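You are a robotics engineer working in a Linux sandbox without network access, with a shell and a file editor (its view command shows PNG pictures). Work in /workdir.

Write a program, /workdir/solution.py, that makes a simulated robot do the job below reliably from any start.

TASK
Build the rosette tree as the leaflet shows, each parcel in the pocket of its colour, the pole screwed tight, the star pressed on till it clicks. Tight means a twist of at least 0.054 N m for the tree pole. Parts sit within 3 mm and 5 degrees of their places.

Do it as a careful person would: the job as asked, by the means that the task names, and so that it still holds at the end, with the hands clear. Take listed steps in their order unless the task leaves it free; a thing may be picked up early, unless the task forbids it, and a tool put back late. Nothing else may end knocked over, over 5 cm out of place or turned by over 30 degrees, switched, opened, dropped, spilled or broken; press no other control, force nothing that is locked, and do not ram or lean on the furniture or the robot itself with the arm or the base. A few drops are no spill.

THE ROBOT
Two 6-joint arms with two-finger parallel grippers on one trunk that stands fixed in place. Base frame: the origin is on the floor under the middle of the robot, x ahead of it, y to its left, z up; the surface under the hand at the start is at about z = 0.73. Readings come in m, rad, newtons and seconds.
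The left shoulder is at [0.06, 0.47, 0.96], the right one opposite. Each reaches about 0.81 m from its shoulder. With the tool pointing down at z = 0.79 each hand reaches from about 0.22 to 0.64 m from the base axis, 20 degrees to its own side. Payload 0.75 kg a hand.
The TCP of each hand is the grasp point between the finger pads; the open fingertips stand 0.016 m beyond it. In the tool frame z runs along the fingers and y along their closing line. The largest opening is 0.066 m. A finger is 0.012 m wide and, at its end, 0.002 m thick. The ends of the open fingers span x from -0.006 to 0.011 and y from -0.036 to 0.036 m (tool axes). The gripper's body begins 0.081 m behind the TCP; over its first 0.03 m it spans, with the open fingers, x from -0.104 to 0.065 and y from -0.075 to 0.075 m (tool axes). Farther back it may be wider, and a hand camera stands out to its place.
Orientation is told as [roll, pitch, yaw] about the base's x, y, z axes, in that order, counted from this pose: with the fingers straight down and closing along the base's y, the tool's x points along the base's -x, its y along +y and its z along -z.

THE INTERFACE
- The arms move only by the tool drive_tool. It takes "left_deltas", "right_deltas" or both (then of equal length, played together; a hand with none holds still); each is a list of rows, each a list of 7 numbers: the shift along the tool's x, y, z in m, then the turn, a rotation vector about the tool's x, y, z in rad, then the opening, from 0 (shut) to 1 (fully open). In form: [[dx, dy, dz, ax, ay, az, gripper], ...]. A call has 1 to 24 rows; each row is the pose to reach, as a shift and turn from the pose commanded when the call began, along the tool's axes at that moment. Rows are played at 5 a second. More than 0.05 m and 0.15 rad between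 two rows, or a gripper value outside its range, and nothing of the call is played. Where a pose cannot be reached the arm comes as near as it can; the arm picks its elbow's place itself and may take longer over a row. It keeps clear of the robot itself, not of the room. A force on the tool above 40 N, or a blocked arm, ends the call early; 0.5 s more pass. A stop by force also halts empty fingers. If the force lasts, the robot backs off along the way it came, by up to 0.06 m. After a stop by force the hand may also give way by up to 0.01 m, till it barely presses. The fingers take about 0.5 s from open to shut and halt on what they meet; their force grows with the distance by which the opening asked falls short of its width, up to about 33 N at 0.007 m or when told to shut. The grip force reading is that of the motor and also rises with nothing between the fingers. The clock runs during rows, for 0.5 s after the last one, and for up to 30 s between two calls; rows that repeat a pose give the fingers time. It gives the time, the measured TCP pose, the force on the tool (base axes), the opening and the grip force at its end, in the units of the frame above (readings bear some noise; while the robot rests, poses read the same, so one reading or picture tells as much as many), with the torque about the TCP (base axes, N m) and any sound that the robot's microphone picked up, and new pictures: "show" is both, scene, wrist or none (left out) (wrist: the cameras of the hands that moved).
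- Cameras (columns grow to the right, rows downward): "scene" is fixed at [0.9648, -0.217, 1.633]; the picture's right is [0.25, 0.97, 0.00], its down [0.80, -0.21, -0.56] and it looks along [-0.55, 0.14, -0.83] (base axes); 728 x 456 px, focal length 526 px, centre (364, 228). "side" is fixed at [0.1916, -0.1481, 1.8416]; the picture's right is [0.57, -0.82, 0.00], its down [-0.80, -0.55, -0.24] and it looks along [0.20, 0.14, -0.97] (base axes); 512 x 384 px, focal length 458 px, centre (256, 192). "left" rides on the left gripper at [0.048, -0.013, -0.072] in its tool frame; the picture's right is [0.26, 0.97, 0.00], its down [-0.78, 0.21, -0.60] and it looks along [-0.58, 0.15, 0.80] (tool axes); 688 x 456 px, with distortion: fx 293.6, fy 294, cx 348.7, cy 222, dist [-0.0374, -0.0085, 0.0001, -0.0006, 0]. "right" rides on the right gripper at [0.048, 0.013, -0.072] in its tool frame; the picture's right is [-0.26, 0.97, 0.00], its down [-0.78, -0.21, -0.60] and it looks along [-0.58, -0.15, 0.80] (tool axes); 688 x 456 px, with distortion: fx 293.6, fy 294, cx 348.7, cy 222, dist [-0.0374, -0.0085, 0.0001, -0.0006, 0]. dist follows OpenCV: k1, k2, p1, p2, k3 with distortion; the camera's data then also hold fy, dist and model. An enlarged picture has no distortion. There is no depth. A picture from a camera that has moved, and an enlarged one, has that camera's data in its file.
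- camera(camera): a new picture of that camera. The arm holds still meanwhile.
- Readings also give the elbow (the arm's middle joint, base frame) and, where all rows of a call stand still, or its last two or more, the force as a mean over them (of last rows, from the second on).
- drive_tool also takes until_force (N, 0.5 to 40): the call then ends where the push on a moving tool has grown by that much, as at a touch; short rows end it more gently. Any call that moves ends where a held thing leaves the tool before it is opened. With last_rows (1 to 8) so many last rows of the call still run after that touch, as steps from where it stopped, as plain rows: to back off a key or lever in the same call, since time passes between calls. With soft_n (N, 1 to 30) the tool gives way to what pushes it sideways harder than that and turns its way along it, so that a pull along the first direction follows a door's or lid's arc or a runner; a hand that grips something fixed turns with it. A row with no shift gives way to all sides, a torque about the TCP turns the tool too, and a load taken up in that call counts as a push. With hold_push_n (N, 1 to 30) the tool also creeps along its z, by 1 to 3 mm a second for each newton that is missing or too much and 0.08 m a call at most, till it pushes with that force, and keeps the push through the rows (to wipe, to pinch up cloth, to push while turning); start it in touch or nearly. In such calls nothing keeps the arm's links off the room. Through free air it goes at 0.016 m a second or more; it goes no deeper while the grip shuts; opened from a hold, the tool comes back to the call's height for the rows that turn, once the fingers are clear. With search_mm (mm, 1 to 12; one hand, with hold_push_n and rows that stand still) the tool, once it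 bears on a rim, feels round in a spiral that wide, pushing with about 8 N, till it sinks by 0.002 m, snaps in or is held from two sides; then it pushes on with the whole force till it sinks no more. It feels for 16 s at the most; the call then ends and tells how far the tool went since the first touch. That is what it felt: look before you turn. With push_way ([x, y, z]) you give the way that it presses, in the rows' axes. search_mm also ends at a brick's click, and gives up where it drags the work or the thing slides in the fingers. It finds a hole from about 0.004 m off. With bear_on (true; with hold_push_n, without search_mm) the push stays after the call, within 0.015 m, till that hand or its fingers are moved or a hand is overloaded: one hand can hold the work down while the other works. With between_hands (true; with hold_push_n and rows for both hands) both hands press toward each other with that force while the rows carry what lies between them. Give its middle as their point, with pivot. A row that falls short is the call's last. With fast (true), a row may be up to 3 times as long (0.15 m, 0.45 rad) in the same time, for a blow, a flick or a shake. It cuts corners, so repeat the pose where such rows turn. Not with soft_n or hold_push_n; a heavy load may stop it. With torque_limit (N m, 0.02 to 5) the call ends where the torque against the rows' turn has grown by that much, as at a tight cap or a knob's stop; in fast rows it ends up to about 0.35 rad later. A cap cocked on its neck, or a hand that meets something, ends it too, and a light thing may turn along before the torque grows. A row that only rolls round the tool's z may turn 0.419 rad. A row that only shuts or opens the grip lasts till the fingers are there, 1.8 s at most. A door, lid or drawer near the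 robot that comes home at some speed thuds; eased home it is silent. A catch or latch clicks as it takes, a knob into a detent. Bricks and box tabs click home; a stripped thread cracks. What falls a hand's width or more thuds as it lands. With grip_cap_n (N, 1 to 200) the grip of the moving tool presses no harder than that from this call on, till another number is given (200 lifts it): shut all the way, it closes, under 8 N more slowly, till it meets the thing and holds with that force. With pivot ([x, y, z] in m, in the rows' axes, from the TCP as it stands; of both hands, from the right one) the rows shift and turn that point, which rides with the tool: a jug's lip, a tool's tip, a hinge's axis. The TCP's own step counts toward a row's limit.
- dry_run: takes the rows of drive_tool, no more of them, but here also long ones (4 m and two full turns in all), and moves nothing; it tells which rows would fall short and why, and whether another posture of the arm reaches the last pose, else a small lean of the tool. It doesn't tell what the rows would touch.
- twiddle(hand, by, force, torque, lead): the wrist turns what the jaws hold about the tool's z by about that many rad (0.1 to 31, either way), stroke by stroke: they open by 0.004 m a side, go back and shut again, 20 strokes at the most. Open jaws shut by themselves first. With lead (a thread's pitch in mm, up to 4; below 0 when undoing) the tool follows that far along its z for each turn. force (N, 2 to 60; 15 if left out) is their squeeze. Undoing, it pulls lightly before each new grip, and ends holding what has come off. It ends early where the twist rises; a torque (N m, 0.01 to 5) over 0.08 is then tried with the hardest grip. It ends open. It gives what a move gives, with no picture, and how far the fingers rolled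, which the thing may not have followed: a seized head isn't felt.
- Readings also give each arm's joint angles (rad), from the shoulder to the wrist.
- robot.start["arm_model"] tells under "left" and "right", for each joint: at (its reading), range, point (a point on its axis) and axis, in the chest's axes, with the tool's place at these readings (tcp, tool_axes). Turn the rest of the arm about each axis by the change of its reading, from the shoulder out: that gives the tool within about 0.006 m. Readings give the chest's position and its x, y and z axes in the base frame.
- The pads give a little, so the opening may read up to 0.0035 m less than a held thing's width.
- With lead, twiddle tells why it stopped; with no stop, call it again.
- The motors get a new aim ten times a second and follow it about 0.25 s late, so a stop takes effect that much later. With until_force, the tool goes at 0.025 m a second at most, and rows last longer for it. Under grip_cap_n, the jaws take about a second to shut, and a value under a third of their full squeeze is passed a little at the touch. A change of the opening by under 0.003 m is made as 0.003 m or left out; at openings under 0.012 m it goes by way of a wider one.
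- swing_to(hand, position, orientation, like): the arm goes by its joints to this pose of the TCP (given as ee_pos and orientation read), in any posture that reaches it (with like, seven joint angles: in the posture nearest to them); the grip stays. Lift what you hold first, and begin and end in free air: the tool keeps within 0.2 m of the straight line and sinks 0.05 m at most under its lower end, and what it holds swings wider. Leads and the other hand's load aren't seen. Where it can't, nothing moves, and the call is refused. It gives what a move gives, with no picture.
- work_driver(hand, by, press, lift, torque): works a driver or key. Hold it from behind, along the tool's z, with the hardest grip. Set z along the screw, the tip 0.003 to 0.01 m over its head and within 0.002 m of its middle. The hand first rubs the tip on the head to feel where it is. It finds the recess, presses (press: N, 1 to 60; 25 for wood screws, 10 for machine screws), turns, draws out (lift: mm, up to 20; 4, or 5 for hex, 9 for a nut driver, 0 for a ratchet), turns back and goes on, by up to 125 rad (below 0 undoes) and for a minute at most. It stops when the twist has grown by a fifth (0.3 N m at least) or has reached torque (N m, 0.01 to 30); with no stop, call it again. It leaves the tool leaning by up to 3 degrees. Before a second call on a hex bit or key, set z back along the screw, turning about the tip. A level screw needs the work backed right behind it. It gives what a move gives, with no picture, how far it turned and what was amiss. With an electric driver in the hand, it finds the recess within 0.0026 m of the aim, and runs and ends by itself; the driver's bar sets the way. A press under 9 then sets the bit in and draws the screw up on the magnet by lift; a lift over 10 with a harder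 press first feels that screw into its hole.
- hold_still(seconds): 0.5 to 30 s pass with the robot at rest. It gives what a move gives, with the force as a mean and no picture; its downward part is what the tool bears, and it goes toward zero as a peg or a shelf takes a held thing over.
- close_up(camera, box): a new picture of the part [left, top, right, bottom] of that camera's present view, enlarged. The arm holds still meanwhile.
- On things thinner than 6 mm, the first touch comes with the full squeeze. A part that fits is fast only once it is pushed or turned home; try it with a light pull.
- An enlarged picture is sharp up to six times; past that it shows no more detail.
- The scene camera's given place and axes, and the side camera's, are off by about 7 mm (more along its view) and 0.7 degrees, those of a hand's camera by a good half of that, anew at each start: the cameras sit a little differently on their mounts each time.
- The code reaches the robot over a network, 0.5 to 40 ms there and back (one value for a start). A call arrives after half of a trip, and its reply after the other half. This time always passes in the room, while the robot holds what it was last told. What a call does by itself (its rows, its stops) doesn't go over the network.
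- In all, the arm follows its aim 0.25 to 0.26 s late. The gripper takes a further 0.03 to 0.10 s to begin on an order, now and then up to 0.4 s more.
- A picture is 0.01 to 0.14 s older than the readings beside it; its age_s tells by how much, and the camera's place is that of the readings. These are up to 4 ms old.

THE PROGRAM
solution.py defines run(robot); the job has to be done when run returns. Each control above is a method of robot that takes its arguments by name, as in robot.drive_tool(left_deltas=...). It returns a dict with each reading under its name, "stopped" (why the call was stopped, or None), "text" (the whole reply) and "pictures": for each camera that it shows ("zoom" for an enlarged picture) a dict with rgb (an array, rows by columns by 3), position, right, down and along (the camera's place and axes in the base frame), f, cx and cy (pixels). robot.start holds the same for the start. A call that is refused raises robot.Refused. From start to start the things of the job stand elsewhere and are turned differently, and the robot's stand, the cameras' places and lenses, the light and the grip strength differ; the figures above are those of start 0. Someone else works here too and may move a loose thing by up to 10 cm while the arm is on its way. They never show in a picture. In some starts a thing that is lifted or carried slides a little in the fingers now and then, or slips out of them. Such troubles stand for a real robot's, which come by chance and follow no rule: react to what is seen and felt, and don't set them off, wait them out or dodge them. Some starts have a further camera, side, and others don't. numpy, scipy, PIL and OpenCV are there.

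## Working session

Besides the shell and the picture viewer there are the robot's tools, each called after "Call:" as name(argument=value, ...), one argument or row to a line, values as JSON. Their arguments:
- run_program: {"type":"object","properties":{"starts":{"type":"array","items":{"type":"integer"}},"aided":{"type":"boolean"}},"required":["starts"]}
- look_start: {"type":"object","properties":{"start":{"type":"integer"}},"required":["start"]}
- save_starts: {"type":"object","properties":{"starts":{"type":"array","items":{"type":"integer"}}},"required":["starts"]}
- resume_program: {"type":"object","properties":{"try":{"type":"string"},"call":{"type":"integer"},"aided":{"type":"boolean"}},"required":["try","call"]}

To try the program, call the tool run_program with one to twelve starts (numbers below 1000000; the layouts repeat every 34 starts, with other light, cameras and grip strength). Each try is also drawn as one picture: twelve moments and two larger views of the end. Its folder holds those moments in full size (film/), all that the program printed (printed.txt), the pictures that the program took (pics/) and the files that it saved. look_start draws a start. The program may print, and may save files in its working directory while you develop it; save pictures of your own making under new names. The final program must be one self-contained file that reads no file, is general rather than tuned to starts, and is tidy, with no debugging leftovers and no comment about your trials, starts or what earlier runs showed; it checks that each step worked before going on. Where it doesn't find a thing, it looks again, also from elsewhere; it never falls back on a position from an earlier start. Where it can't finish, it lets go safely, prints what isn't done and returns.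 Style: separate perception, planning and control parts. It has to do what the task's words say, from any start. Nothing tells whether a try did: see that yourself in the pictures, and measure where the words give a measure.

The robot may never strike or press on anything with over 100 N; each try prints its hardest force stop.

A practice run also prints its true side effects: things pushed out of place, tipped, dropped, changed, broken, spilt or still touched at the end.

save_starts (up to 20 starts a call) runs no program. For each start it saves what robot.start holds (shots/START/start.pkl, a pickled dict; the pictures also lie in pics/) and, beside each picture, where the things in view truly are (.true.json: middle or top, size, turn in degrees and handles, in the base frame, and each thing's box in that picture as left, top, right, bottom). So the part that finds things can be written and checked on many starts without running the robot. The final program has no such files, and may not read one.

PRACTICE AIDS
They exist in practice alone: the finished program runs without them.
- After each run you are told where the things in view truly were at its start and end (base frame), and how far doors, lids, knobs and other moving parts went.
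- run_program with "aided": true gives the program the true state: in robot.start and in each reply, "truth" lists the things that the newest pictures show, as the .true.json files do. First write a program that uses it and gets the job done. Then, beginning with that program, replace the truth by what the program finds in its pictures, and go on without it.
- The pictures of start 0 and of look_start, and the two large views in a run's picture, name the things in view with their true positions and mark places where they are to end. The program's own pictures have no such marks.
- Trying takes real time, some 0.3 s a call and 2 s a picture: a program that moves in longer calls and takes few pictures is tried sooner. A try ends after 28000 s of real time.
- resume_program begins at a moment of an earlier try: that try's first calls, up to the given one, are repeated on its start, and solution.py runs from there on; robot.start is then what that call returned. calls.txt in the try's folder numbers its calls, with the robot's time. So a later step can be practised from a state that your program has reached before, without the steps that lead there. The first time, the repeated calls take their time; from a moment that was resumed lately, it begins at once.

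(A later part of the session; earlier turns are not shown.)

View /workdir/runs/048_start14/film.png

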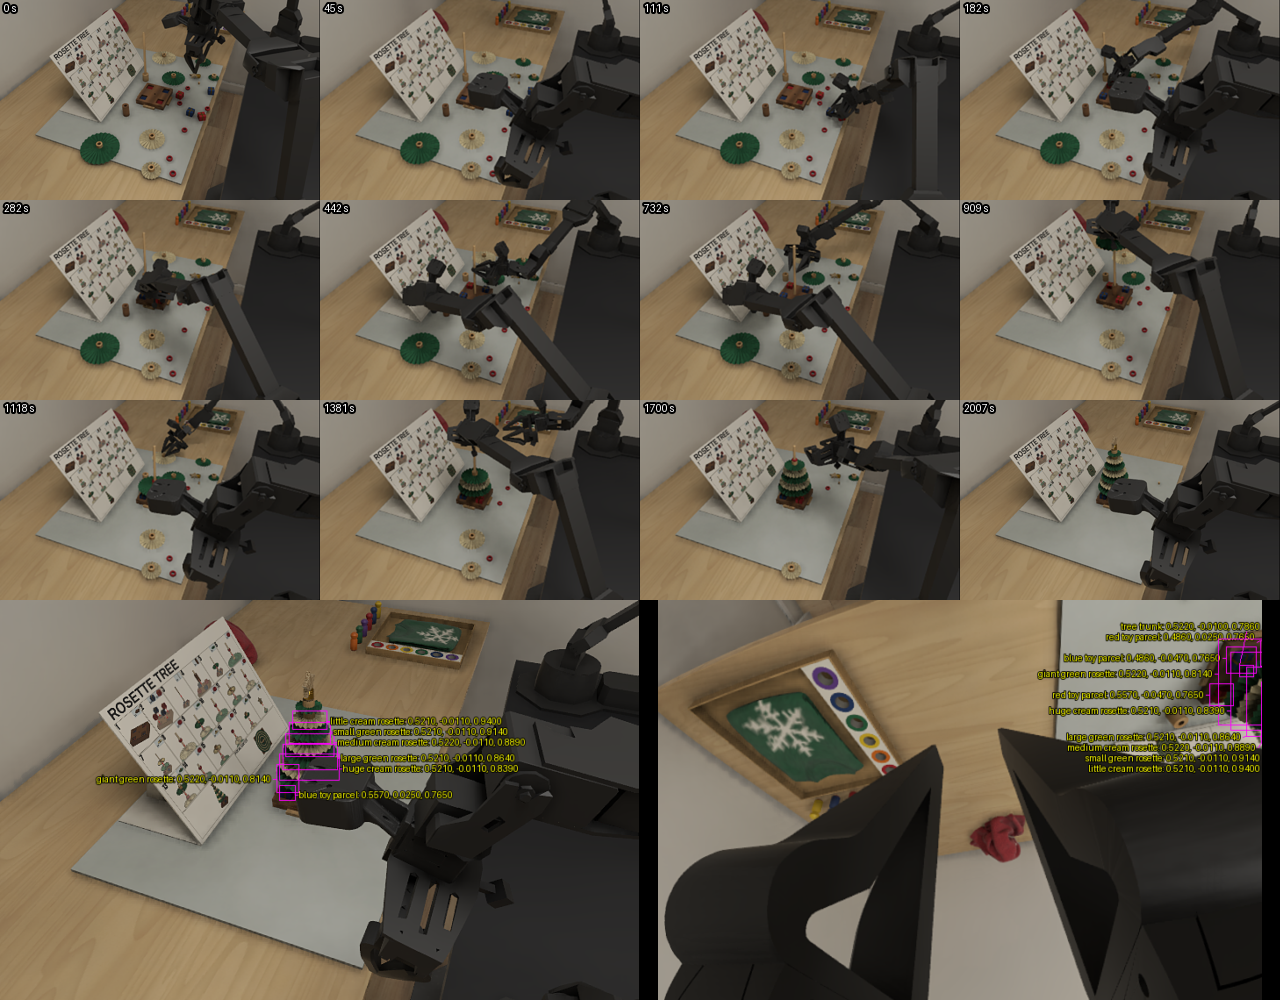

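```bash
cd /workdir && wc -l src/* && cat src/65_build.py
```

```text
    17 src/00_header.py
   147 src/10_geometry.py
   175 src/15_shapes.py
   256 src/20_control.py
   148 src/30_views.py
   134 src/35_fit.py
   105 src/40_map.py
   251 src/42_parts.py
   159 src/45_finder.py
   107 src/47_gauge.py
   120 src/50_plan.py
    65 src/52_sights.py
   174 src/55_choose.py
   168 src/60_crew.py
   415 src/65_build.py
  2441 total
# =============================================================================================
# Control: building the tree
# =============================================================================================

class Builder(Crew):
    """Puts the parts in their places.

    attempts:   how often the held part may still be brought to its seat before it is taken anew
    brought:    the part that was last brought to its seat and is not yet known to be there
    unfastened: the pole or the star that is set on but not yet fast, with its run
    rescues:    how many parts may still be shifted ahead of time
    reseatings: how often the star may still be taken off again to be set straight
    """

    SETBACKS, STEPS, ATTEMPTS = 16, 240, 5

    def __init__(self, robot):
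        super().__init__(robot)
        self.attempts, self.brought, self.unfastened, self.rescues, self.reseatings = 0, None, None, 4, 2

    # ----- checks

    def check_base(self, view, screens):
        scene = self.scene
        fit = gauge(BASE, [view], scene.base, [0.002] * 3 + [0.004, 0.004, 0.02], 0.007, scene.others() + screens)
        if fit.support < 0.35:
            raise Trouble("the base is not where it was seen")
        scene.move_base(fit.pose)

    def check_seated(self, part, views, seat):
        """Counts a part as placed if pictures show it in its seat."""
        part.pose, part.spread = seat, [0.002, 0.002, 0.002, 0.05, 0.05, 0.1]
        self.check_lying(part, views, 0.006)
        tilted = part.kind == "parcel" and angle_between(part.pose.R[:, 2], seat.R[:, 2]) > 0.08
        if tilted or abs(part.pose.p[2] - seat.p[2]) > (0.004 if part.kind == "parcel" else 0.0065):
            part.pose = part.pose if part.kind == "parcel" else None
            raise Trouble(f"the {part.name} does not sit in its place")
        part.pose, part.placed, self.brought = Pose(seat.R, self.scene.seat(part).p), True, None

    def inspect(self, part, pose):
        """Close pictures from two sides of where a part may be, by whichever arm can take them."""
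        middle, screens = pose.apply(part.solid.middle), self.scene.others(part)
        for arm in self.arms.values():
            with contextlib.suppress(Trouble):
                self.park(arm.mate)
                arm.grip(FULL_OPENING)
                stops = vantages(arm, self.planner.room(arm), poses_facing(arm, middle), None, [(part.solid, pose)], screens)
                return self.watch(arm, stops, middle, part.sight + 0.012)
        raise Trouble("no arm finds a place to look from")

    def post_watcher(self, run, tools, targets, screens=()):
        """The two postures, the lower one last, in which the free hand sees some targets and is clear of a run."""
        watcher = run.arm.mate
        watcher.grip(FULL_OPENING)
        room = self.planner.room(watcher, [shape for q in run.joints for shape in arm_blocks(run.arm, q)])
        stops = vantages(watcher, room, tools, None, targets, [*self.scene.others(self.scene.pole), *run.arm.hand, *screens])
        return sorted(stops, key=lambda q: -watcher.links.forward(q).p[2])

    def adopt(self, arm, seen):
        """Takes over the held part's tilt as the other hand saw it; gives the shift from that hand's world into this one's."""
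        held = arm.pose @ arm.hold
        held = held.turned(seen.R @ held.R.T, arm.pose.apply(PADS))
        arm.hold = arm.pose.inverse() @ held
        return held.apply(arm.part.tip) - seen.apply(arm.part.tip)

    # ----- the parcels

    def seat_parcel(self, arm, run):
        """Measures the parcel against its pocket and lowers it in."""
        scene, part = self.scene, arm.part
        pocket = scene.base.inverse() @ run.poses[3] @ arm.hold

        def tool(height):
            return scene.base @ pocket.shifted((POCKET_DEPTH + height) * UP) @ arm.hold.inverse()

        def check_upright():
            if angle_between((arm.pose @ arm.hold).R[:, 2], UP) > 0.1:
                raise Trouble(f"the {part.name} has tipped in the hand")

        self.travel(arm, run.joints[0])
        self.check_held(arm)
        check_upright()
        arm.line(tool(0.007), pace=0.6)
        self.check_base(self.check_held(arm, 0.045), [(part.solid, arm.pose @ arm.hold)])
        tip = arm.hold.apply(part.tip)
        arm.home_in(tool(0.002), tip)
        for height in (-0.0005, -0.003, -0.006):
            arm.edge_to(tool(height), tip)
        self.check_held(arm)
        if (scene.base.inverse() @ arm.pose @ arm.hold).apply(part.tip)[2] > -0.0035:
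            raise Trouble(f"the {part.name} does not go into its pocket")
        view = self.let_go(arm, run.opening, run.poses[-1].p - run.poses[-2].p)
        self.check_seated(part, [view], scene.base @ pocket)

    # ----- the pole

    def watch_foot(self, run):
        """Has the free hand look at the pole's foot from two sides and stay there; gives the pictures."""
        base, watcher = self.scene.base, run.arm.mate
        stops = self.post_watcher(run, poses_facing(watcher, base.p + 0.01 * UP), [(POLE_HEEL, base)])
        return self.watch(watcher, stops, base.p + 0.02 * UP, 0.05)

    def check_hanging_pole(self, arm, run):
        """Has the free hand measure the held pole against the base."""
        scene, foot = self.scene, Pose(None, -POLE_LENGTH * UP)
        arm.relax()
        views = self.watch_foot(run)
        held = arm.pose @ arm.hold
        views = [anchored_on_base(view, scene, [(POLE, held)]) for view in views]
        screens = [*scene.others(), (BASE, scene.base)]
        fit = gauge_crosswise(POLE_FOOT, views, held @ foot, [0.004] * 3 + [0.05, 0.05, 0.001], 0.012, screens)
        if fit.support < 0.5:
            raise Trouble("the pole's foot is not in sight")
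        shift = self.adopt(arm, fit.pose @ foot.inverse())
        arm.hold = arm.pose.inverse() @ (arm.pose @ arm.hold).shifted(-shift[2] * UP)
        scene.move_base(scene.base.shifted(shift * [1, 1, 0]))

    def pole_gap(self, watcher):
        """How high the foot of the pole stands over the base."""
        scene = self.scene
        view = anchored_on_base(watcher.look(scene.base.p + 0.02 * UP, 0.05), scene)
        return gauge_gap(view, scene.base, scene.others(scene.pole) + view.screens)

    def seat_pole(self, arm, run):
        """Sets the pole's stud into the base while the other hand watches, and screws it tight."""
        scene, pole = self.scene, arm.part
        upright = scene.base.inverse() @ run.poses[1] @ arm.hold

        def tool(gap):
            return scene.base @ upright.shifted(gap * UP) @ arm.hold.inverse()

        self.travel(arm, run.joints[0])
        with contextlib.suppress(Askew):
            self.check_held(arm)
        arm.line(tool(STUD_LENGTH + 0.012), pace=0.6)
        self.check_hanging_pole(arm, run)
        tip = arm.hold.apply(pole.tip)
        arm.line(tool(STUD_LENGTH + 0.007), pace=0.6)
        arm.home_in(tool(STUD_LENGTH + 0.002), tip, tolerance=0.0005)
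        for depth in (0.0005, 0.0025, 0.0045):
            arm.edge_to(tool(STUD_LENGTH - depth), tip)
        with contextlib.suppress(Trouble):
            self.check_hanging_pole(arm, run)
        x, y, z = (scene.base.inverse() @ arm.pose @ arm.hold).apply(pole.tip)
        if z > -0.0017 or math.hypot(x, y) > 0.004:
            raise Trouble("the pole's stud does not go into the base")
        run.poses[1] = tool(0)
        pole.pose, arm.part, self.unfastened = scene.seat(pole), None, (pole, run)
        self.screw(arm, run)

    def screw(self, arm, run):
        """Turns the pole stroke by stroke until it is down and twice resists well over the twist that is asked."""
        scene, pole = self.scene, self.scene.pole
        angle = (len(run.poses) - 2) * 2 * np.pi / pole.turns
        grasp, gap, turned_when_down, resisted = scene.base.inverse() @ run.poses[1], np.inf, 0.0, 0

        def turn(goal, sink=0.0, **options):
            """Takes the hand round the pole, to an angle from where the strokes begin."""
            start = arm.pose
            by = goal - rot_log(start.R @ (scene.base @ grasp).R.T)[2]
            shares = np.linspace(0, 1, int(abs(by) / 0.12) + 2)[1:]
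            arm.through([start.turned(rot_z(by * share), scene.base.p).shifted(-UP * sink * share) for share in shares], **options)

        for _ in range(int(50 / angle)):
            if arm.opening:
                arm.home_in(scene.base @ grasp, lead=0 * UP, tolerance=0.001)
                arm.grip(0, rows=5, grip_cap_n=pole.squeeze if gap > 0.0015 else HARDEST_GRIP)
            if arm.width < 0.003:
                pole.pose = self.unfastened = None
                raise Missing("the pole does not stand in the base")
            try:
                turn(-angle, 0.001, torque_limit=SAFE_TWIST)
                resisted = 0
            except Resisted:
                resisted += 1
            arm.relax()
            arm.grip(run.opening)
            gap = self.pole_gap(arm.mate)
            turned_when_down += angle * (gap < 0.0006)
            if gap < 0.0006 and (resisted >= 2 or turned_when_down > 10):
                pole.placed, self.unfastened = True, None
                return arm.line(backed_off(arm.pose), pace=0.6)
            turn(0)
        raise Trouble("the pole does not come tight")

    # ----- what goes onto the pole

    def gauge_from_aside(self, arm, views):
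        """The pose of the held part in pictures of the other hand."""
        part = arm.part
        fit = gauge_shown(part, views, arm.pose @ arm.hold, arm.hand, arm.width, self.scene.others(part))
        if fit.support < 0.9 * part.sure:
            raise Askew(f"the {part.name} does not sit well in the hand")
        return fit.pose

    def watch_entry(self, arm, run):
        """Has the free hand measure the held part against the pole's top and stay there.

        Gives the top's pose as the holding arm has to take it, and a means to see the part again from there.
        """
        scene, part, top, watcher = self.scene, arm.part, self.scene.pole.pose, arm.mate
        held, tall = arm.pose @ arm.hold, part.solid.quads[..., 2].max() - part.tip[2]
        frame = top.p + (0.012 + tall / 2) * UP, 0.04 + tall / 2
        tools = poses_facing(watcher, held.apply(part.tip), (1.1, 1.22, 1.34))
        stops = self.post_watcher(run, tools, [(POLE_TOP, top), (part.solid, held)], [(part.solid, held)])
        stops.sort(key=lambda q: abs(unit(watcher.links.forward(q).p - top.p) @ arm.pose.R[:, 1]))
        views = self.watch(watcher, stops, *frame)
        changes = [bearings(view, POLE_TOP, top, 0.3, [*scene.others(scene.pole), (part.solid, held)]) for view in views]
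        shift = self.adopt(arm, self.gauge_from_aside(arm, [view.moved(change) for view, change in zip(views, changes)]))
        return top.shifted(shift), lambda: watcher.look(*frame).moved(changes[-1].shifted(shift))

    def enter(self, arm, axes, top, look):
        """Works the held part, with some axes, onto the pole's top; each step is checked in a picture from `look`."""
        part, depth, most = arm.part, -0.002, np.array([0.0015, 0.0015, 0.004])

        def tool(depth):
            return Pose(axes, top.apply(-depth * UP - part.tip)) @ arm.hold.inverse()

        arm.line(tool(-0.009), pace=0.6)
        arm.home_in(tool(depth), arm.hold.apply(part.tip))
        for _ in range(12):
            for stride in part.strides:
                arm.edge_to(tool(depth + stride), arm.hold.apply(part.tip))
            arm.relax()
            view, held, pads = look(), arm.pose @ arm.hold, arm.pose.apply(PADS)
            seen, across = self.gauge_from_aside(arm, [view]), sight_axes(view, top.p)[1:]
            slip = across.T @ across @ ((seen @ held.inverse()).apply(pads) - pads)
            arm.hold = arm.pose.inverse() @ held.shifted(np.clip(slip, -most, most))
            x, y, z = top.inverse().apply((arm.pose @ arm.hold).apply(part.tip))
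            depth, off, tilt = -z, math.hypot(x, y), angle_between(seen.R[:, 2], top.R[:, 2])
            if tilt > 0.35 or off > 0.005:
                break
            if depth > part.entered and tilt < 0.16:
                return
            if off > 0.0008:
                arm.edge_to(tool(depth), arm.hold.apply(part.tip))
        raise Trouble(f"the {part.name} does not go onto the pole")

    def thread(self, arm, run):
        """Sets the held part on the pole's top while the other hand watches, and guides it down to its seat."""
        scene, part, axes = self.scene, arm.part, (run.poses[3] @ arm.hold).R
        arm.sounds.clear()
        hover = Pose(axes, scene.pole.pose.apply(0.028 * UP - part.tip))
        self.travel(arm, arm.links.inverse(hover @ arm.hold.inverse(), run.joints[0]))
        with contextlib.suppress(Askew):
            self.check_held(arm)
        top, look = self.watch_entry(arm, run)
        if angle_between((arm.pose @ arm.hold).R[:, 2], top.R[:, 2]) > 0.16:
            raise Trouble(f"the {part.name} has tipped in the hand")
        self.enter(arm, axes, top, look)
        seat = Pose(axes, scene.seat(part).p + top.p - scene.pole.pose.p)
        arm.line(seat.shifted(0.0025 * UP) @ arm.hold.inverse(), pace=0.5)
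        view = self.let_go(arm, run.opening, run.poses[-1].p - run.poses[-2].p)
        if part.kind != "star":
            return self.check_seated(part, [view], seat)
        part.pose, part.spread = seat.shifted(0.004 * UP), [0.002, 0.002, 0.004, 0.05, 0.05, 0.1]
        self.park(arm.mate)
        self.press_star(part, run)

    def check_star(self, arm, star):
        """Measures the star on the pole. One that sits askew counts as a loose part that is to be taken again."""
        self.check_lying(star, [arm.look(star.pose.p + 0.02 * UP, star.sight)], 0.008)
        turns = [rot_log(star.pose.R @ seat.R.T) for seat in star.alike(self.scene.seat(star))]
        if self.reseatings and np.abs(turns * np.array([0.6, 0.6, 1])).max(1).min() > 0.07:
            self.reseatings -= 1
            raise Trouble("the star sits askew on the pole")

    def press_star(self, star, run):
        """Bears on the star's shoulders, harder and harder, until it clicks."""
        def clicked():
            return any("snap" in sound or "click" in sound for sound in arm.sounds)

        arm, start, self.unfastened = run.arm, run.arm.pose, None
        self.check_star(arm, star)
        self.unfastened = star, run
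        pads = [0.0105 * np.sign(-start.R[2, 0]), 0.001, 0.004]
        tool = Pose(start.R, star.pose.apply(0.0365 * UP) - start.R @ pads)
        arm.line(start.shifted(0.04 * UP), pace=0.6)
        arm.grip(0.022)
        arm.line(tool.shifted(0.02 * UP), pace=0.6)
        arm.home_in(tool.shifted(0.002 * UP), lead=0.006 * UP)
        arm.nudge(tool.shifted(-0.001 * UP), free=False)
        rest = arm.motor
        for force in range(2, 42, 2):
            if clicked() or arm.force[2] > 34:
                break
            arm.press(rest, force)
        arm.relax()
        arm.line(arm.pose.shifted(0.025 * UP), pace=0.6)
        arm.line(backed_off(arm.pose), pace=0.6)
        if not clicked():
            raise Trouble("the star has not clicked")
        star.placed, self.unfastened, self.brought = True, None, None

    # ----- the job

    def run_errand(self, errand):
        self.attempts = 0
        self.take(errand.part, errand.take)
        if errand.spot:
            return self.put_down(self.holder, errand.spot)
        self.attempts = self.ATTEMPTS * (2 if errand.part.kind == "pole" else 1)

    def deliver(self, arm):
        """Brings the held part to its seat."""
        part, self.attempts = arm.part, self.attempts - 1
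        self.park(arm.mate)
        run = self.planner.put(arm, part, self.taken.grasp.firm, arm.hold)
        if not run:
            self.attempts = 0
            raise Trouble(f"the {part.name} cannot be brought on as it is held")
        self.brought = part
        {"parcel": self.seat_parcel, "pole": self.seat_pole}.get(part.kind, self.thread)(arm, run)

    def fasten(self, part, run):
        """Goes back to the pole or the star that is not fast yet."""
        arm = run.arm
        self.park(arm.mate)
        arm.grip(run.opening)
        tool = backed_off(run.poses[1]) if part.kind == "pole" else run.poses[-1]
        self.travel(arm, arm.links.inverse(tool, run.joints[1]))
        if part.kind == "star":
            return self.press_star(part, run)
        self.watch_foot(run)
        arm.line(run.poses[1], pace=0.6)
        self.screw(arm, run)

    def seek_on_tree(self, part):
        """Looks whether a part that was brought has got to its seat after all, or has stuck on the pole's top."""
        scene = self.scene
        if part.kind not in ("pole", "star"):
            with contextlib.suppress(Trouble):
                seat = scene.seat(part)
                self.check_seated(part, self.inspect(part, seat), seat)
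        if scene.pole.placed and not part.pose:
            with contextlib.suppress(Trouble):
                pose, spread = scene.cocked_poses(part)[0]
                views = self.inspect(part, pose)
                part.pose, part.spread = pose, spread
                self.check_lying(part, views, 0.006)

    def recover(self):
        """Gets the hands clear, and free unless they may try again; then seeks what is not known to be somewhere."""
        scene = self.scene
        for arm in self.arms.values():
            self.get_clear(arm)
        if self.holder and self.attempts:
            return
        if self.holder:
            self.brought = None
            self.put_down(self.holder)
        if self.brought and not self.brought.pose:
            self.seek_on_tree(self.brought)
        if not all(part.pose for part in scene.parts):
            self.survey([part for part in scene.loose() if not self.unfastened or part is not self.unfastened[0]])
            self.rescues = max(self.rescues, 1)

    def step(self):
        """Does the next thing that has to be done."""
        scene = self.scene
        if not scene.base:
            self.first_survey()
            if not all(part.pose for part in scene.parts):
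                raise Missing("not all parts have been found")
        elif self.unfastened:
            self.fasten(*self.unfastened)
        elif self.holder:
            self.deliver(self.holder)
        elif self.rescues:
            errand = self.planner.rescue()
            self.rescues = self.rescues - 1 if errand else 0
            if errand:
                self.run_errand(errand)
        elif errand := self.planner.next_errand():
            self.run_errand(errand)
        else:
            for part in scene.due():
                part.pose = None
            raise Missing(f"there is no way to bring the {part.name}")

    def build(self):
        """Works until all is placed or one part has met too many setbacks; gives the last trouble, if any is left."""
        trouble, setbacks = None, collections.Counter()
        for _ in range(self.STEPS):
            left = len(self.scene.loose())
            if not left or setbacks[left] > self.SETBACKS:
                break
            try:
                if trouble and self.scene.base:
                    self.recover()
                else:
                    self.step()
                trouble = None
            except (Trouble, ValueError, IndexError, cv2.error) as new:
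                trouble = new
                setbacks[left] += 1
        return trouble

    def finish(self):
        """Lays down what is still held and takes both hands away."""
        for arm in self.arms.values() if self.scene.base else ():
            with contextlib.suppress(Trouble):
                self.get_clear(arm)
                if arm.part:
                    self.put_down(arm)
            with contextlib.suppress(Trouble):
                self.park(arm)


def run(robot):
    builder = Builder(robot)
    trouble = builder.build()
    builder.finish()
    left = [part.name for part in builder.scene.loose()]
    print(f"Not done ({trouble}); not in place: {', '.join(left)}" if left else "The tree is built.")
```

```bash
cd /workdir && cat src/60_crew.py
```

```text
# =============================================================================================
# Control: getting about, looking, taking and letting go
# =============================================================================================

class Crew:
    """Both arms in the scene. `taken` is the run by which the last part was picked up."""

    def __init__(self, robot):
        self.arms = {side: Arm(robot, side) for side in ("left", "right")}
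        self.arms["left"].mate, self.arms["right"].mate = self.arms["right"], self.arms["left"]
        self.scene = Scene()
        self.planner = Planner(self.scene, list(self.arms.values()))
        self.casts, self.surveys, self.taken = {}, 0, None

    @property
    def holder(self):
        return next((arm for arm in self.arms.values() if arm.part), None)

    def travel(self, arm, goal):
        """Swings to some joint angles by a free route."""
        if goal is None:
            raise Trouble(f"a pose is out of the {arm.side} arm's reach")
        for stop in route(Figure(arm, arm.width, loaded=True), self.planner.room(arm), arm.q, goal):
            start = arm.q
            count = int(np.abs((stop - start) * [1, 1, 1, 0.5, 0.5, 0.3]).max()) + 1
            for k in range(1, count + 1):
                arm.swing(start + (stop - start) * k / count)

    def park(self, arm):
        parked = posture(arm, *PARKED)
        if np.abs(arm.q - parked).max() > 0.1:
            self.travel(arm, parked)

    def watch(self, arm, stops, point, radius):
        """Close pictures of a place from each of some postures."""
        views = []
        for q in stops:
            self.travel(arm, q)
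            views.append(arm.look(point, radius))
        return views

    # ----- surveys

    def first_survey(self):
        """Looks the table over, calibrates the arms from the pictures and finds everything."""
        scene, views = self.scene, []
        self.surveys += 1
        for arm in self.arms.values():
            arm.swing(posture(arm, *PARKED))
        for arm in self.arms.values():
            for q in survey_postures(arm, self.surveys - 1):
                arm.swing(q)
                views.append(arm.look())
            arm.swing(posture(arm, *PARKED))
        scene.leaflet = find_leaflet(calibrate(self.arms, views))
        self.casts = {side: colour_cast([view for view in views if view.side == side]) for side in self.arms}
        finder = Finder(scene, views, self.casts, scene.screens())
        scene.mat, scene.base = finder.find_mat(), finder.find_base()
        finder.find_parts(scene.parts)
        scene.posts = finder.find_posts()

    def survey(self, parts):
        """Looks the table over again for some parts."""
        views = []
        self.surveys += 1
        for arm in self.arms.values():
            self.park(arm)
        for arm in self.arms.values():
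            arm.grip(FULL_OPENING)
            for q in survey_postures(arm, self.surveys - 1):
                if self.planner.room(arm).clearance(Figure(arm, arm.width).at(q)) > 0.02:
                    self.travel(arm, q)
                    views.append(arm.look())
            self.park(arm)
        Finder(self.scene, views, self.casts, self.scene.screens()).find_parts(parts)

    # ----- taking and letting go

    def check_lying(self, part, views, reach):
        """Brings a lying part's pose up to date from close pictures."""
        screens = [*self.scene.others(part), (BASE, self.scene.base)]
        fit = gauge_lying(part, views, self.scene.rival_poses(part), reach, screens)
        if fit.support < part.sure:
            self.scene.refuted.append(part.centre[:2])
            part.pose = None
            raise Missing(f"the {part.name} is not where it was seen")
        part.pose, part.spread = min(part.alike(fit.pose), key=lambda pose: pose.gap(part.pose)[1]), fit.spread

    def check_held(self, arm, radius=0.02):
        """Brings the held part's pose in the hand up to date; gives the picture."""
        part = arm.part
        view = arm.look(arm.pose.apply(PADS), max(radius, part.sight))
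        fit = gauge_held(part, view, arm.pose @ arm.hold, self.scene.others(part))
        if fit.support < 0.9 * part.sure:
            raise Askew(f"the {part.name} does not sit well in the hand")
        arm.hold = arm.pose.inverse() @ fit.pose
        return view

    def take(self, part, run):
        """Picks a part up, looking at it closely on the way."""
        arm, grasp, way_in = run.arm, run.grasp.pose, run.poses[0].p - run.poses[-1].p
        part.pose = planned = run.poses[-1] @ grasp.inverse()

        def confirm(views, reach, slack):
            self.check_lying(part, views, reach)
            shift, turn = planned.gap(part.pose)
            if shift > slack or turn > 0.25:
                raise Trouble(f"the {part.name} has shifted")

        self.park(arm.mate)
        arm.grip(run.opening)
        tools = poses_around(run.poses[0], (0, 20, 40), (-35, 0, 35), (-20, 0, 20))
        targets, seen_at = [(part.solid, planned)], run.poses[-1].apply(PADS)
        stops = vantages(arm, self.planner.room(arm), tools, run.joints[0], targets, self.scene.others(part), run.poses[-1])
        views = self.watch(arm, stops, seen_at, part.sight + 0.015)
        confirm(views, 0.01, 0.008)
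        self.travel(arm, arm.links.inverse((part.pose @ grasp).shifted(way_in), arm.q))
        arm.line((part.pose @ grasp).shifted(way_in / 5), pace=0.6)
        arm.nudge((part.pose @ grasp).shifted(way_in / 10))
        confirm(views + [arm.look(seen_at, part.sight + 0.004)], 0.004, 0.012)
        arm.home_in(part.pose @ grasp, lead=way_in / 20, tolerance=0.001)
        arm.relax()
        miss = arm.pose.inverse() @ part.pose @ grasp
        self.taken = run._replace(poses=[(part.pose @ grasp).shifted(way_in), part.pose @ grasp])
        arm.grip(run.grasp.width + 0.006, rows=2)
        arm.grip(0, rows=7, grip_cap_n=part.squeeze)
        arm.part, arm.hold, part.pose = part, Pose(miss.R, miss.p * [1, 0, 1]) @ run.grasp.firm.pose.inverse(), None
        arm.line(arm.pose.shifted(UP * HOVER), pace=0.6)

    def let_go(self, arm, opening, way_out):
        """Opens the fingers and draws them off; gives a close picture of the part left behind."""
        part, seen_at = arm.part, arm.pose.apply(PADS)
        arm.relax()
        part.pose, arm.part = arm.pose @ arm.hold, None
        arm.grip(opening, rows=4)
        arm.line(arm.pose.shifted(way_out), pace=0.6)
        return arm.look(seen_at, part.sight + 0.01)

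    def put_down(self, arm, spot=None):
        """Lays the held part on a spot, or on free mat, or else where it came from, however it has slid in the fingers."""
        part = arm.part
        spots = [spot] if spot else itertools.islice(self.planner.spots(part), 40 * (part.kind != "pole"))
        run = cheapest(self.planner.take(arm, part, self.taken.grasp.firm, spot) for spot in spots) or self.taken
        tool = run.poses[-1]
        lying, points = tool @ run.grasp.firm.pose.inverse(), part.solid.quads.reshape(-1, 3)
        self.travel(arm, arm.links.inverse(tool.shifted(HOVER * UP), run.joints[-1]))
        with contextlib.suppress(Askew):
            self.check_held(arm)
        foot, meant = (tool @ arm.hold).apply(points), lying.apply(points)
        tool = tool.shifted(np.r_[(lying.apply(part.tip) - (tool @ arm.hold).apply(part.tip))[:2], meant[:, 2].min() - foot[:, 2].min()])
        arm.line(tool.shifted(0.01 * UP), pace=0.6)
        arm.home_in(tool.shifted(0.001 * UP), tolerance=0.0015)
        view = self.let_go(arm, run.opening, run.poses[0].p - run.poses[-1].p)
        part.pose, part.spread = lying, [0.006, 0.006, 0.003, part.wobble, part.wobble, 0.3]
        self.check_lying(part, [view], 0.01)

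    def get_clear(self, arm):
        """Draws a hand back from whatever it is close to. What is well on the pole is let go."""
        part, pole = arm.part, self.scene.pole
        if part and pole.placed:
            x, y, z = pole.pose.inverse().apply((arm.pose @ arm.hold).apply(part.tip))
            if z < -0.018 and math.hypot(x, y) < 0.01:
                arm.part = None
        if self.planner.room(arm).clearance(Figure(arm, arm.width, loaded=True).at(arm.q)) < 0.01:
            if arm.opening == 0 and not arm.part:
                arm.grip(min(arm.width + WIDE_GAP, FULL_OPENING))
            with contextlib.suppress(Trouble):
                arm.line(arm.pose.shifted(0.03 * UP) if arm.part else backed_off(arm.pose), pace=0.5)
```

```bash
cd /workdir && cat src/00_header.py src/20_control.py src/47_gauge.py
```

```text
"""Builds the rosette tree: parcels, pole, trunk, rosettes with beads between them, and the star."""

import collections
import contextlib
import copy
import functools
import itertools
import math

import cv2
import numpy as np
from scipy.sparse.csgraph import dijkstra
from scipy.spatial.transform import Rotation

FULL_OPENING, HARDEST_GRIP = 0.066, 200
TABLE, MAT = 0.730, 0.739
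SAFE_TWIST = 1.5 * 0.054
# =============================================================================================
# Control
# =============================================================================================

class Trouble(Exception):
    """A step did not go as planned."""


class Missing(Trouble):
    """A part is not where it was believed to be."""


class Askew(Trouble):
    """A part does not sit in the hand as it was believed to."""


class Resisted(Trouble):
    """A turn has met the torque at which it was to end."""


class Arm:
    """Moves one arm to true poses, making up for its encoder offsets, sag and friction.

    `motor` holds the joint angles as the motors read them, `q` the true ones. `part` is what the
    hand holds and `hold` that part's pose in the tool's frame. `mate` is the other arm.
    """

    ROW_SHIFT, ROW_TURN, ROW_JOINT = 0.04, 0.13, 0.2
    AT_REST = np.array([3, 3, 3, 8, 8, 8]) * 1e-4
    STIFFNESS = np.array([58, 300, 380, 60, 60, 20])

    def __init__(self, robot, side):
        self.robot, self.side = robot, side
        self.links = Linkage(robot.start["arm_model"][side], robot.start["chest position"])
        self.offsets, self.lens_error = np.zeros(6), Pose()
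        self.learned_lag = {1: np.zeros(6), -1: np.zeros(6)}
        self.opening, self.sounds, self.rested = FULL_OPENING, [], False
        self.part = self.hold = self.mate = self.reply = None
        self.read(robot.start)
        self.aim, self.aim_joints = self.links.forward(self.motor), self.motor.copy()
        self.lens = View(robot.start["pictures"][side], side)
        self.mount = self.aim.inverse() @ self.lens.read
        self.body = hand_body(side)
        self.body_points = self.body.cloud(0.012)

    # ----- readings

    def read(self, reply):
        """Takes over the readings of a reply; the fine TCP reading refines the coarse joints."""
        def own(name):
            return reply[f"{self.side}_{name}"]
        coarse = self.links.from_readings(own("joint angles"))
        model = self.links.forward(coarse)
        axes = Rotation.from_euler("xyz", own("orientation")).as_matrix() @ TOOL_DOWN
        miss = np.r_[own("ee_pos") - model.p, rot_log(axes @ model.R.T)]
        weights = 1 / np.array([1e-4] * 3 + [1.2e-3] * 3)
        J = self.links.jacobian(coarse) * weights[:, None]
        self.motor = coarse + np.linalg.solve(J.T @ J + np.eye(6) / 7e-4 ** 2, J.T @ (miss * weights))
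        self.width, self.force = own("grip_width"), np.array(own("force"))

    def note(self, reply):
        """Takes over the reply to a move of this arm; the other one has crept meanwhile."""
        self.read(reply)
        self.mate.read(reply)
        self.sounds += [line for line in reply["text"].splitlines() if line.startswith("heard")]
        self.reply, self.rested = reply, False

    @property
    def q(self):
        return self.motor + self.offsets

    @property
    def pose(self):
        return self.links.forward(self.q)

    @property
    def hand(self):
        """The fingers and the hand's body, each with its pose."""
        return [(fingers(self.width), self.pose), (self.body, self.pose)]

    def lag(self, q, way):
        """How far each joint stands from its command while it turns in the direction `way`."""
        _, _, tool, axes = self.links.chain(q)
        upper, fore = math.sin(q[1] + 0.2), math.sin(q[1] + q[2])
        _, hand, _, roll, pitch, _ = axes @ np.cross(UP, tool.R[:, 2])
        rising = np.array([-3.2, -3.3 + 8 * upper + 1.1 * fore + 3.5 * hand, -4.5 + 4.2 * fore + 1.7 * hand,
                           -3.5 + 4.9 * roll - 1.1 * abs(roll), -4.5 + 4.9 * pitch - 1.1 * abs(pitch), -4.5])
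        falling = np.array([2.4, 5.6 + 28.8 * upper + 21.5 * fore + 4.9 * hand, 14 * fore - 1.9 * hand,
                            4.5 + 4.9 * roll + 1.1 * abs(roll), 2.8 + 4.9 * pitch + 1.1 * abs(pitch), 3.0])
        return ((rising / 1000 + self.learned_lag[1]) * (1 + way)
                + (falling / 1000 + self.learned_lag[-1]) * (1 - way)) / 2

    # ----- moves

    def play(self, commands, **options):
        """Plays motor commands, one a row, in as few calls as the row limits allow."""
        rows, last = [], self.aim
        for command in commands:
            pose = self.links.forward(command)
            shift, turn = last.gap(pose)
            parts = int(max(shift / 0.049, turn / 0.147)) + 1
            rows += [last.towards(pose, k / parts) for k in range(1, parts)] + [pose]
            last = pose
        for first in range(0, len(rows), 24):
            batch, back = rows[first:first + 24], self.aim.inverse()
            deltas = [[*step.p, *rot_log(step.R), self.opening / FULL_OPENING] for step in (back @ row for row in batch)]
            try:
                self.note(self.robot.drive_tool(**{f"{self.side}_deltas": np.array(deltas).tolist()}, **options))
            except self.robot.Refused as refusal:
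                raise Trouble(f"a move of the {self.side} arm was refused: {refusal}") from None
            self.aim = batch[-1]
            if self.interrupted():
                gaps = [np.abs(command - self.aim_joints).max() for command in commands]
                return self.play(commands[np.argmin(gaps):], **options)
        self.aim_joints = np.array(commands[-1])

    def aim_at(self, q):
        """Goes by the joints to true angles, after which the command is known exactly; False if refused."""
        command = q - self.offsets - self.lag(q, np.clip((q - self.q) / 0.01, -1, 1))
        pose = self.links.forward(command)
        angles = Rotation.from_matrix(pose.R @ TOOL_DOWN).as_euler("xyz")
        try:
            self.note(self.robot.swing_to(hand=self.side, position=pose.p.tolist(), orientation=angles.tolist(),
                                          like=self.links.to_readings(command)))
        except self.robot.Refused:
            return False
        self.aim, self.aim_joints = pose, command
        return True

    def interrupted(self):
        """Whether the last move ended early on a false alarm; a real cause is raised."""
        stop = self.reply["stopped"] or "out of reach" * ("out of reach" in self.reply["text"])
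        if stop and (not self.aim_at(self.q) or self.reply["stopped"]):
            self.aim, self.aim_joints = self.links.forward(self.motor), self.motor
        if self.part and self.width < 0.004:
            part, self.part = self.part, None
            raise Missing(f"the {part.name} is not in the hand")
        if stop and "left the tool" not in stop:
            raise (Resisted if "torque grew" in stop else Trouble)(f"the {self.side} arm did not get there: {stop}")
        return bool(stop)

    def swing(self, q):
        """Goes by the joints to true angles, in shorter legs where the long one is refused."""
        if not self.aim_at(q):
            if np.abs(q - self.q).max() < 0.1:
                raise Trouble(f"the {self.side} arm cannot swing there")
            self.swing((self.q + q) / 2)
            self.swing(q)
        elif self.interrupted():
            self.swing(q)

    def follow(self, path, pace=1.0, rest=1, **options):
        """Goes through true joint waypoints, leading each joint by its friction."""
        points = [self.q]
        for target in path:
            start = points[-1]
            probes = [self.links.forward(start + (target - start) * k / 4) for k in range(5)]
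            shift, turn = 4 * np.max([a.gap(b) for a, b in zip(probes, probes[1:])], axis=0)
            size = max(shift / self.ROW_SHIFT, turn / self.ROW_TURN, np.abs(target - start).max() / self.ROW_JOINT)
            count = int(size / pace) + 1
            points += [start + (target - start) * k / count for k in range(1, count + 1)]
        commands = [q - self.offsets - self.lag(q, np.clip((q - before) / self.AT_REST / 2, -1, 1))
                    for before, q in zip(points, points[1:])]
        self.play(commands + commands[-1:] * rest, **options)

    def through(self, poses, **options):
        path = [self.q]
        for pose in poses:
            path.append(self.links.inverse(pose, path[-1]))
            if path[-1] is None:
                raise Trouble(f"a pose is out of the {self.side} arm's reach")
        self.follow(path[1:], **options)

    def line(self, goal, **options):
        """Goes straight to a pose."""
        start = self.pose
        shift, turn = start.gap(goal)
        count = int(max(shift / 0.02, turn / 0.1)) + 1
        self.through([start.towards(goal, k / count) for k in range(1, count + 1)], **options)

    def nudge(self, goal, point=np.zeros(3), free=True):
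        """One short step to a pose near by; gives by how much a point of the tool's frame misses.

        In free air it also learns the joints' lag.
        """
        now, scale = self.pose, np.array([1, 1, 1, 0.06, 0.06, 0.06])
        miss = np.r_[goal.apply(point) - now.apply(point), rot_log(goal.R @ now.R.T)]
        J = self.links.jacobian(self.q)
        J[:3] += np.cross(J[3:].T, now.R @ point).T
        J *= scale[:, None]
        step = np.linalg.solve(J.T @ J + 0.012 ** 2 * np.eye(6), J.T @ (miss * scale))
        way = np.sign(step) * (np.abs(step) > self.AT_REST)
        target = self.motor + step * np.abs(way)
        self.play([target - self.lag(self.q, way)] * 2)
        for sense, learned in self.learned_lag.items():
            learned[:3] += (0.5 * free * np.clip(self.motor - target, -0.008, 0.008) * (way == sense))[:3]
        return self.pose.apply(point) - goal.apply(point)

    def home_in(self, goal, point=np.zeros(3), lead=0.003 * UP, tolerance=0.0006):
        """Comes to a pose in shrinking steps from one side, until it is there within the tolerance."""
        for share in (1, 0.4, 0, 0, 0, 0, 0):
            miss = self.nudge(goal.shifted(share * lead), point)
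            if not share and np.linalg.norm(miss * [1, 1, 0.6]) < tolerance:
                break

    def edge_to(self, goal, point):
        """Steps towards a pose until it is in line with it, whether or not something holds it up."""
        for _ in range(3):
            if np.linalg.norm(self.nudge(goal, point, free=False)[:2]) < 0.0007:
                break

    def press(self, rest, force):
        """Bears down with a force from the motor angles at which it rests on something."""
        J = self.links.jacobian(self.q)
        way = -np.sign(J[2]) * (np.abs(J[2]) > 0.02)
        self.play([rest - self.lag(self.q, way) - force * J[2] / self.STIFFNESS] * 2)

    def relax(self):
        """Takes the strain out of the joints, so that they creep less."""
        self.play([self.motor - self.lag(self.q, 0)])
        self.rested = True

    def grip(self, opening, rows=3, **options):
        """Sets the fingers' opening, in metres, and waits for them."""
        self.opening = opening
        self.play([self.aim_joints] * rows, **options)

    # ----- the hand's camera

    def true_camera(self, view):
        """Where the camera truly was when it took a picture."""
        mount = self.links.forward(view.motor).inverse() @ view.read
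        return self.links.forward(view.motor + self.offsets) @ self.lens_error @ mount

    def camera_at(self, tool):
        """The hand's camera as it stands, or would stand, with the tool at a pose."""
        self.lens.pose = tool @ self.lens_error @ self.mount
        return self.lens

    def look(self, point=None, radius=None):
        """Takes a picture at rest, enlarged to a radius round a point if those are given."""
        if not self.rested:
            self.relax()
        if point is None:
            reply = self.robot.camera(camera=self.side)
        else:
            lens = self.camera_at(self.pose)
            size = np.array(lens.size)
            zoom = np.clip(size[1] / 2 / lens.K[0, 0] * np.linalg.norm(point - lens.pose.p) / radius, 1, 6)
            corner = np.clip(lens.project(point) - size / zoom / 2, 0, size - size / zoom)
            reply = self.robot.close_up(camera=self.side, box=np.r_[corner, corner + size / zoom].astype(int).tolist())
        view = View(reply["pictures"][self.side if point is None else "zoom"], self.side)
        view.motor, view.tool, view.width = self.motor, self.pose, self.width
        view.pose = self.true_camera(view)
        view.screens = [(fingers(self.width), view.tool)]
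        return view
# =============================================================================================
# Perception: measuring things from close by
# =============================================================================================

def sight_axes(view, point):
    """The line of sight to a point, and the level and the rising direction square to it."""
    ray = unit(point - view.pose.p)
    side = unit(np.cross(UP, ray))
    return np.array([ray, side, np.cross(ray, side)])


def gauge(solid, views, pose, spread, reach, screens=()):
    """Fits a solid to close views, seeking it across the first line of sight and then along it."""
    ray, side, rise = sight_axes(views[0], pose.apply(solid.middle))
    steep = ray[2] < -0.35
    axes = np.array([side, np.cross(side, UP) if steep else rise])
    fits = [Fit(solid, views, pose, spread, screens=screens).refine()]
    for radii in ([reach], [0.003], [reach, 0.004]):
        fit = Fit(solid, views[:1], pose, spread, screens=screens)
        for radius in radii:
            fit.search(radius, radius / 8, axes).refine()
        if len(views) > 1:
            fit = Fit(solid, views, fit.pose, spread, screens=screens).search(0.006, 0.0007, np.array([ray, side])).refine()
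        fits.append(fit)
    return max(fits, key=lambda fit: fit.support - 0.15 * (pose.gap(fit.pose)[0] / reach) ** 2)


def gauge_lying(part, views, rivals, reach, screens):
    """Fits a part where it is believed to lie, and tries some rival poses if that is not convincing."""
    fit = gauge(part.solid, views, part.pose, part.spread, reach, screens)
    if fit.support > part.sure + 0.2:
        return fit
    rival = best_fit(part.solid, views, rivals, 1.4 * reach, screens)
    return clearly_better(fit, gauge(part.solid, views, rival.pose, rival.spread, 0.004, screens), 0.06)


def bearings(view, solid, pose, least, screens):
    """How a view has to be moved to agree with a solid whose pose is taken as known."""
    fit = gauge(solid, [view], pose, [0.004] * 3 + [0.012] * 3, 0.014, screens)
    if fit.support < least:
        raise Trouble("the watching hand does not find its bearings")
    return pose @ fit.pose.inverse()


def anchored_on_base(view, scene, screens=()):
    """A view corrected by the base, so that views from far apart agree."""
    return view.moved(bearings(view, BASE, scene.base, 0.5, [*scene.others(), *screens]))


def gauge_crosswise(solid, views, pose, spread, reach, screens):
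    """Fits a solid to each view alone, lets the lines of sight to it meet, and then fits it to all."""
    guess = pose.apply(solid.middle)
    fits = [gauge(solid, [view], pose, spread, reach, screens) for view in views]
    shifts = [fit.pose.apply(solid.middle) - guess for fit in fits]
    across = [axes[1:].T @ axes[1:] for axes in (sight_axes(view, guess + shift) for view, shift in zip(views, shifts))]
    weights = [fit.support ** 2 * plane for fit, plane in zip(fits, across)]
    meeting = np.linalg.solve(sum(weights) + 0.005 * np.eye(3), sum(weight @ shift for weight, shift in zip(weights, shifts)))
    views = [view.moved(Pose(None, np.clip(plane @ (meeting - shift), -0.0015, 0.0015)))
             for view, plane, shift in zip(views, across, shifts)]
    return Fit(solid, views, pose.shifted(meeting), spread, screens=screens).refine()


def gauge_pivoting(attempt, pose, tool, shifts, free=True):
    """Fits a thing between the fingers, `free` to have tipped; `attempt` makes a fit from a pose and its spread."""
    closing, pads = tool.R[:, 1], tool.apply(PADS)
    spread = np.zeros((6, 6))
    spread[:3, :3], spread[3:, 3:] = shifts, free * (0.1 ** 2 * np.outer(closing, closing) + 0.03 ** 2 * np.eye(3))
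    fit = attempt(pose, spread + 1e-8 * np.eye(6))
    if fit.support > 0.7 or not free:
        return fit
    rivals = [attempt(pose.turned(rot_exp(angle * closing), pads), fit.spread) for angle in (-0.6, -0.4, -0.2, 0.2, 0.4, 0.6)]
    return clearly_better(fit, max(rivals, key=lambda rival: rival.support), 0.12)


def gauge_held(part, view, pose, screens):
    """Fits a part in the hand whose camera took the view. It may have slid, but hardly come nearer."""
    ray, side, _ = sight_axes(view, view.tool.p)
    shifts = 0.003 ** 2 * np.outer(UP, UP) + 0.0007 ** 2 * (np.eye(3) - np.outer(ray, ray))

    def attempt(start, spread):
        fit = Fit(part.gripped(view.width), [view], start, spread, screens=screens)
        return fit.search(0.005, 0.0006, np.array([side, UP])).refine()
    return gauge_pivoting(attempt, pose, view.tool, shifts, part.shows_tilt)


def gauge_shown(part, views, pose, hand, width, screens):
    """Fits the tilt and then the place of a part in the other hand, which hides some of it wherever the two are."""
    def attempt(start, spread, solid=part.gripped(width, whole=True)):
        whole = solid.joined((shape, start.inverse() @ tool) for shape, tool in hand)
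        return gauge_crosswise(whole, views, start, spread, 0.008, screens)
    tilted = gauge_pivoting(attempt, pose, hand[0][1], 0.004 ** 2 * np.eye(3)).pose
    pads = hand[0][1].apply(PADS)
    return attempt(pose.turned(tilted.R @ pose.R.T, pads), [0.004] * 3 + [0.003] * 3, part.gripped(width))


def gauge_gap(view, base, screens):
    """How high the pole's foot stands over the base: the uppermost edge that crosses the pole's front."""
    _, side, _ = sight_axes(view, base.p)
    angles = np.linspace(-0.9, 0.9, 25)[:, None]
    arc = base.p + 0.005 * (np.cos(angles) * np.cross(UP, side) + np.sin(angles) * side)
    arc = arc[in_sight(view, arc - 0.001 * UP, screens)]
    if len(arc) < 5:
        raise Trouble("the pole's foot is hidden")
    heights = np.arange(-0.001, 0.009, 0.0001)
    colours = np.log(sample(view.blurred(1), view.project(arc + heights[:, None, None] * base.R[:, 2])) + 6).mean(1)
    edges = np.linalg.norm(colours[4:] - colours[:-4], axis=1)
    return heights[2:-2][edges > 0.12].max(initial=0.0) - 0.0002
```

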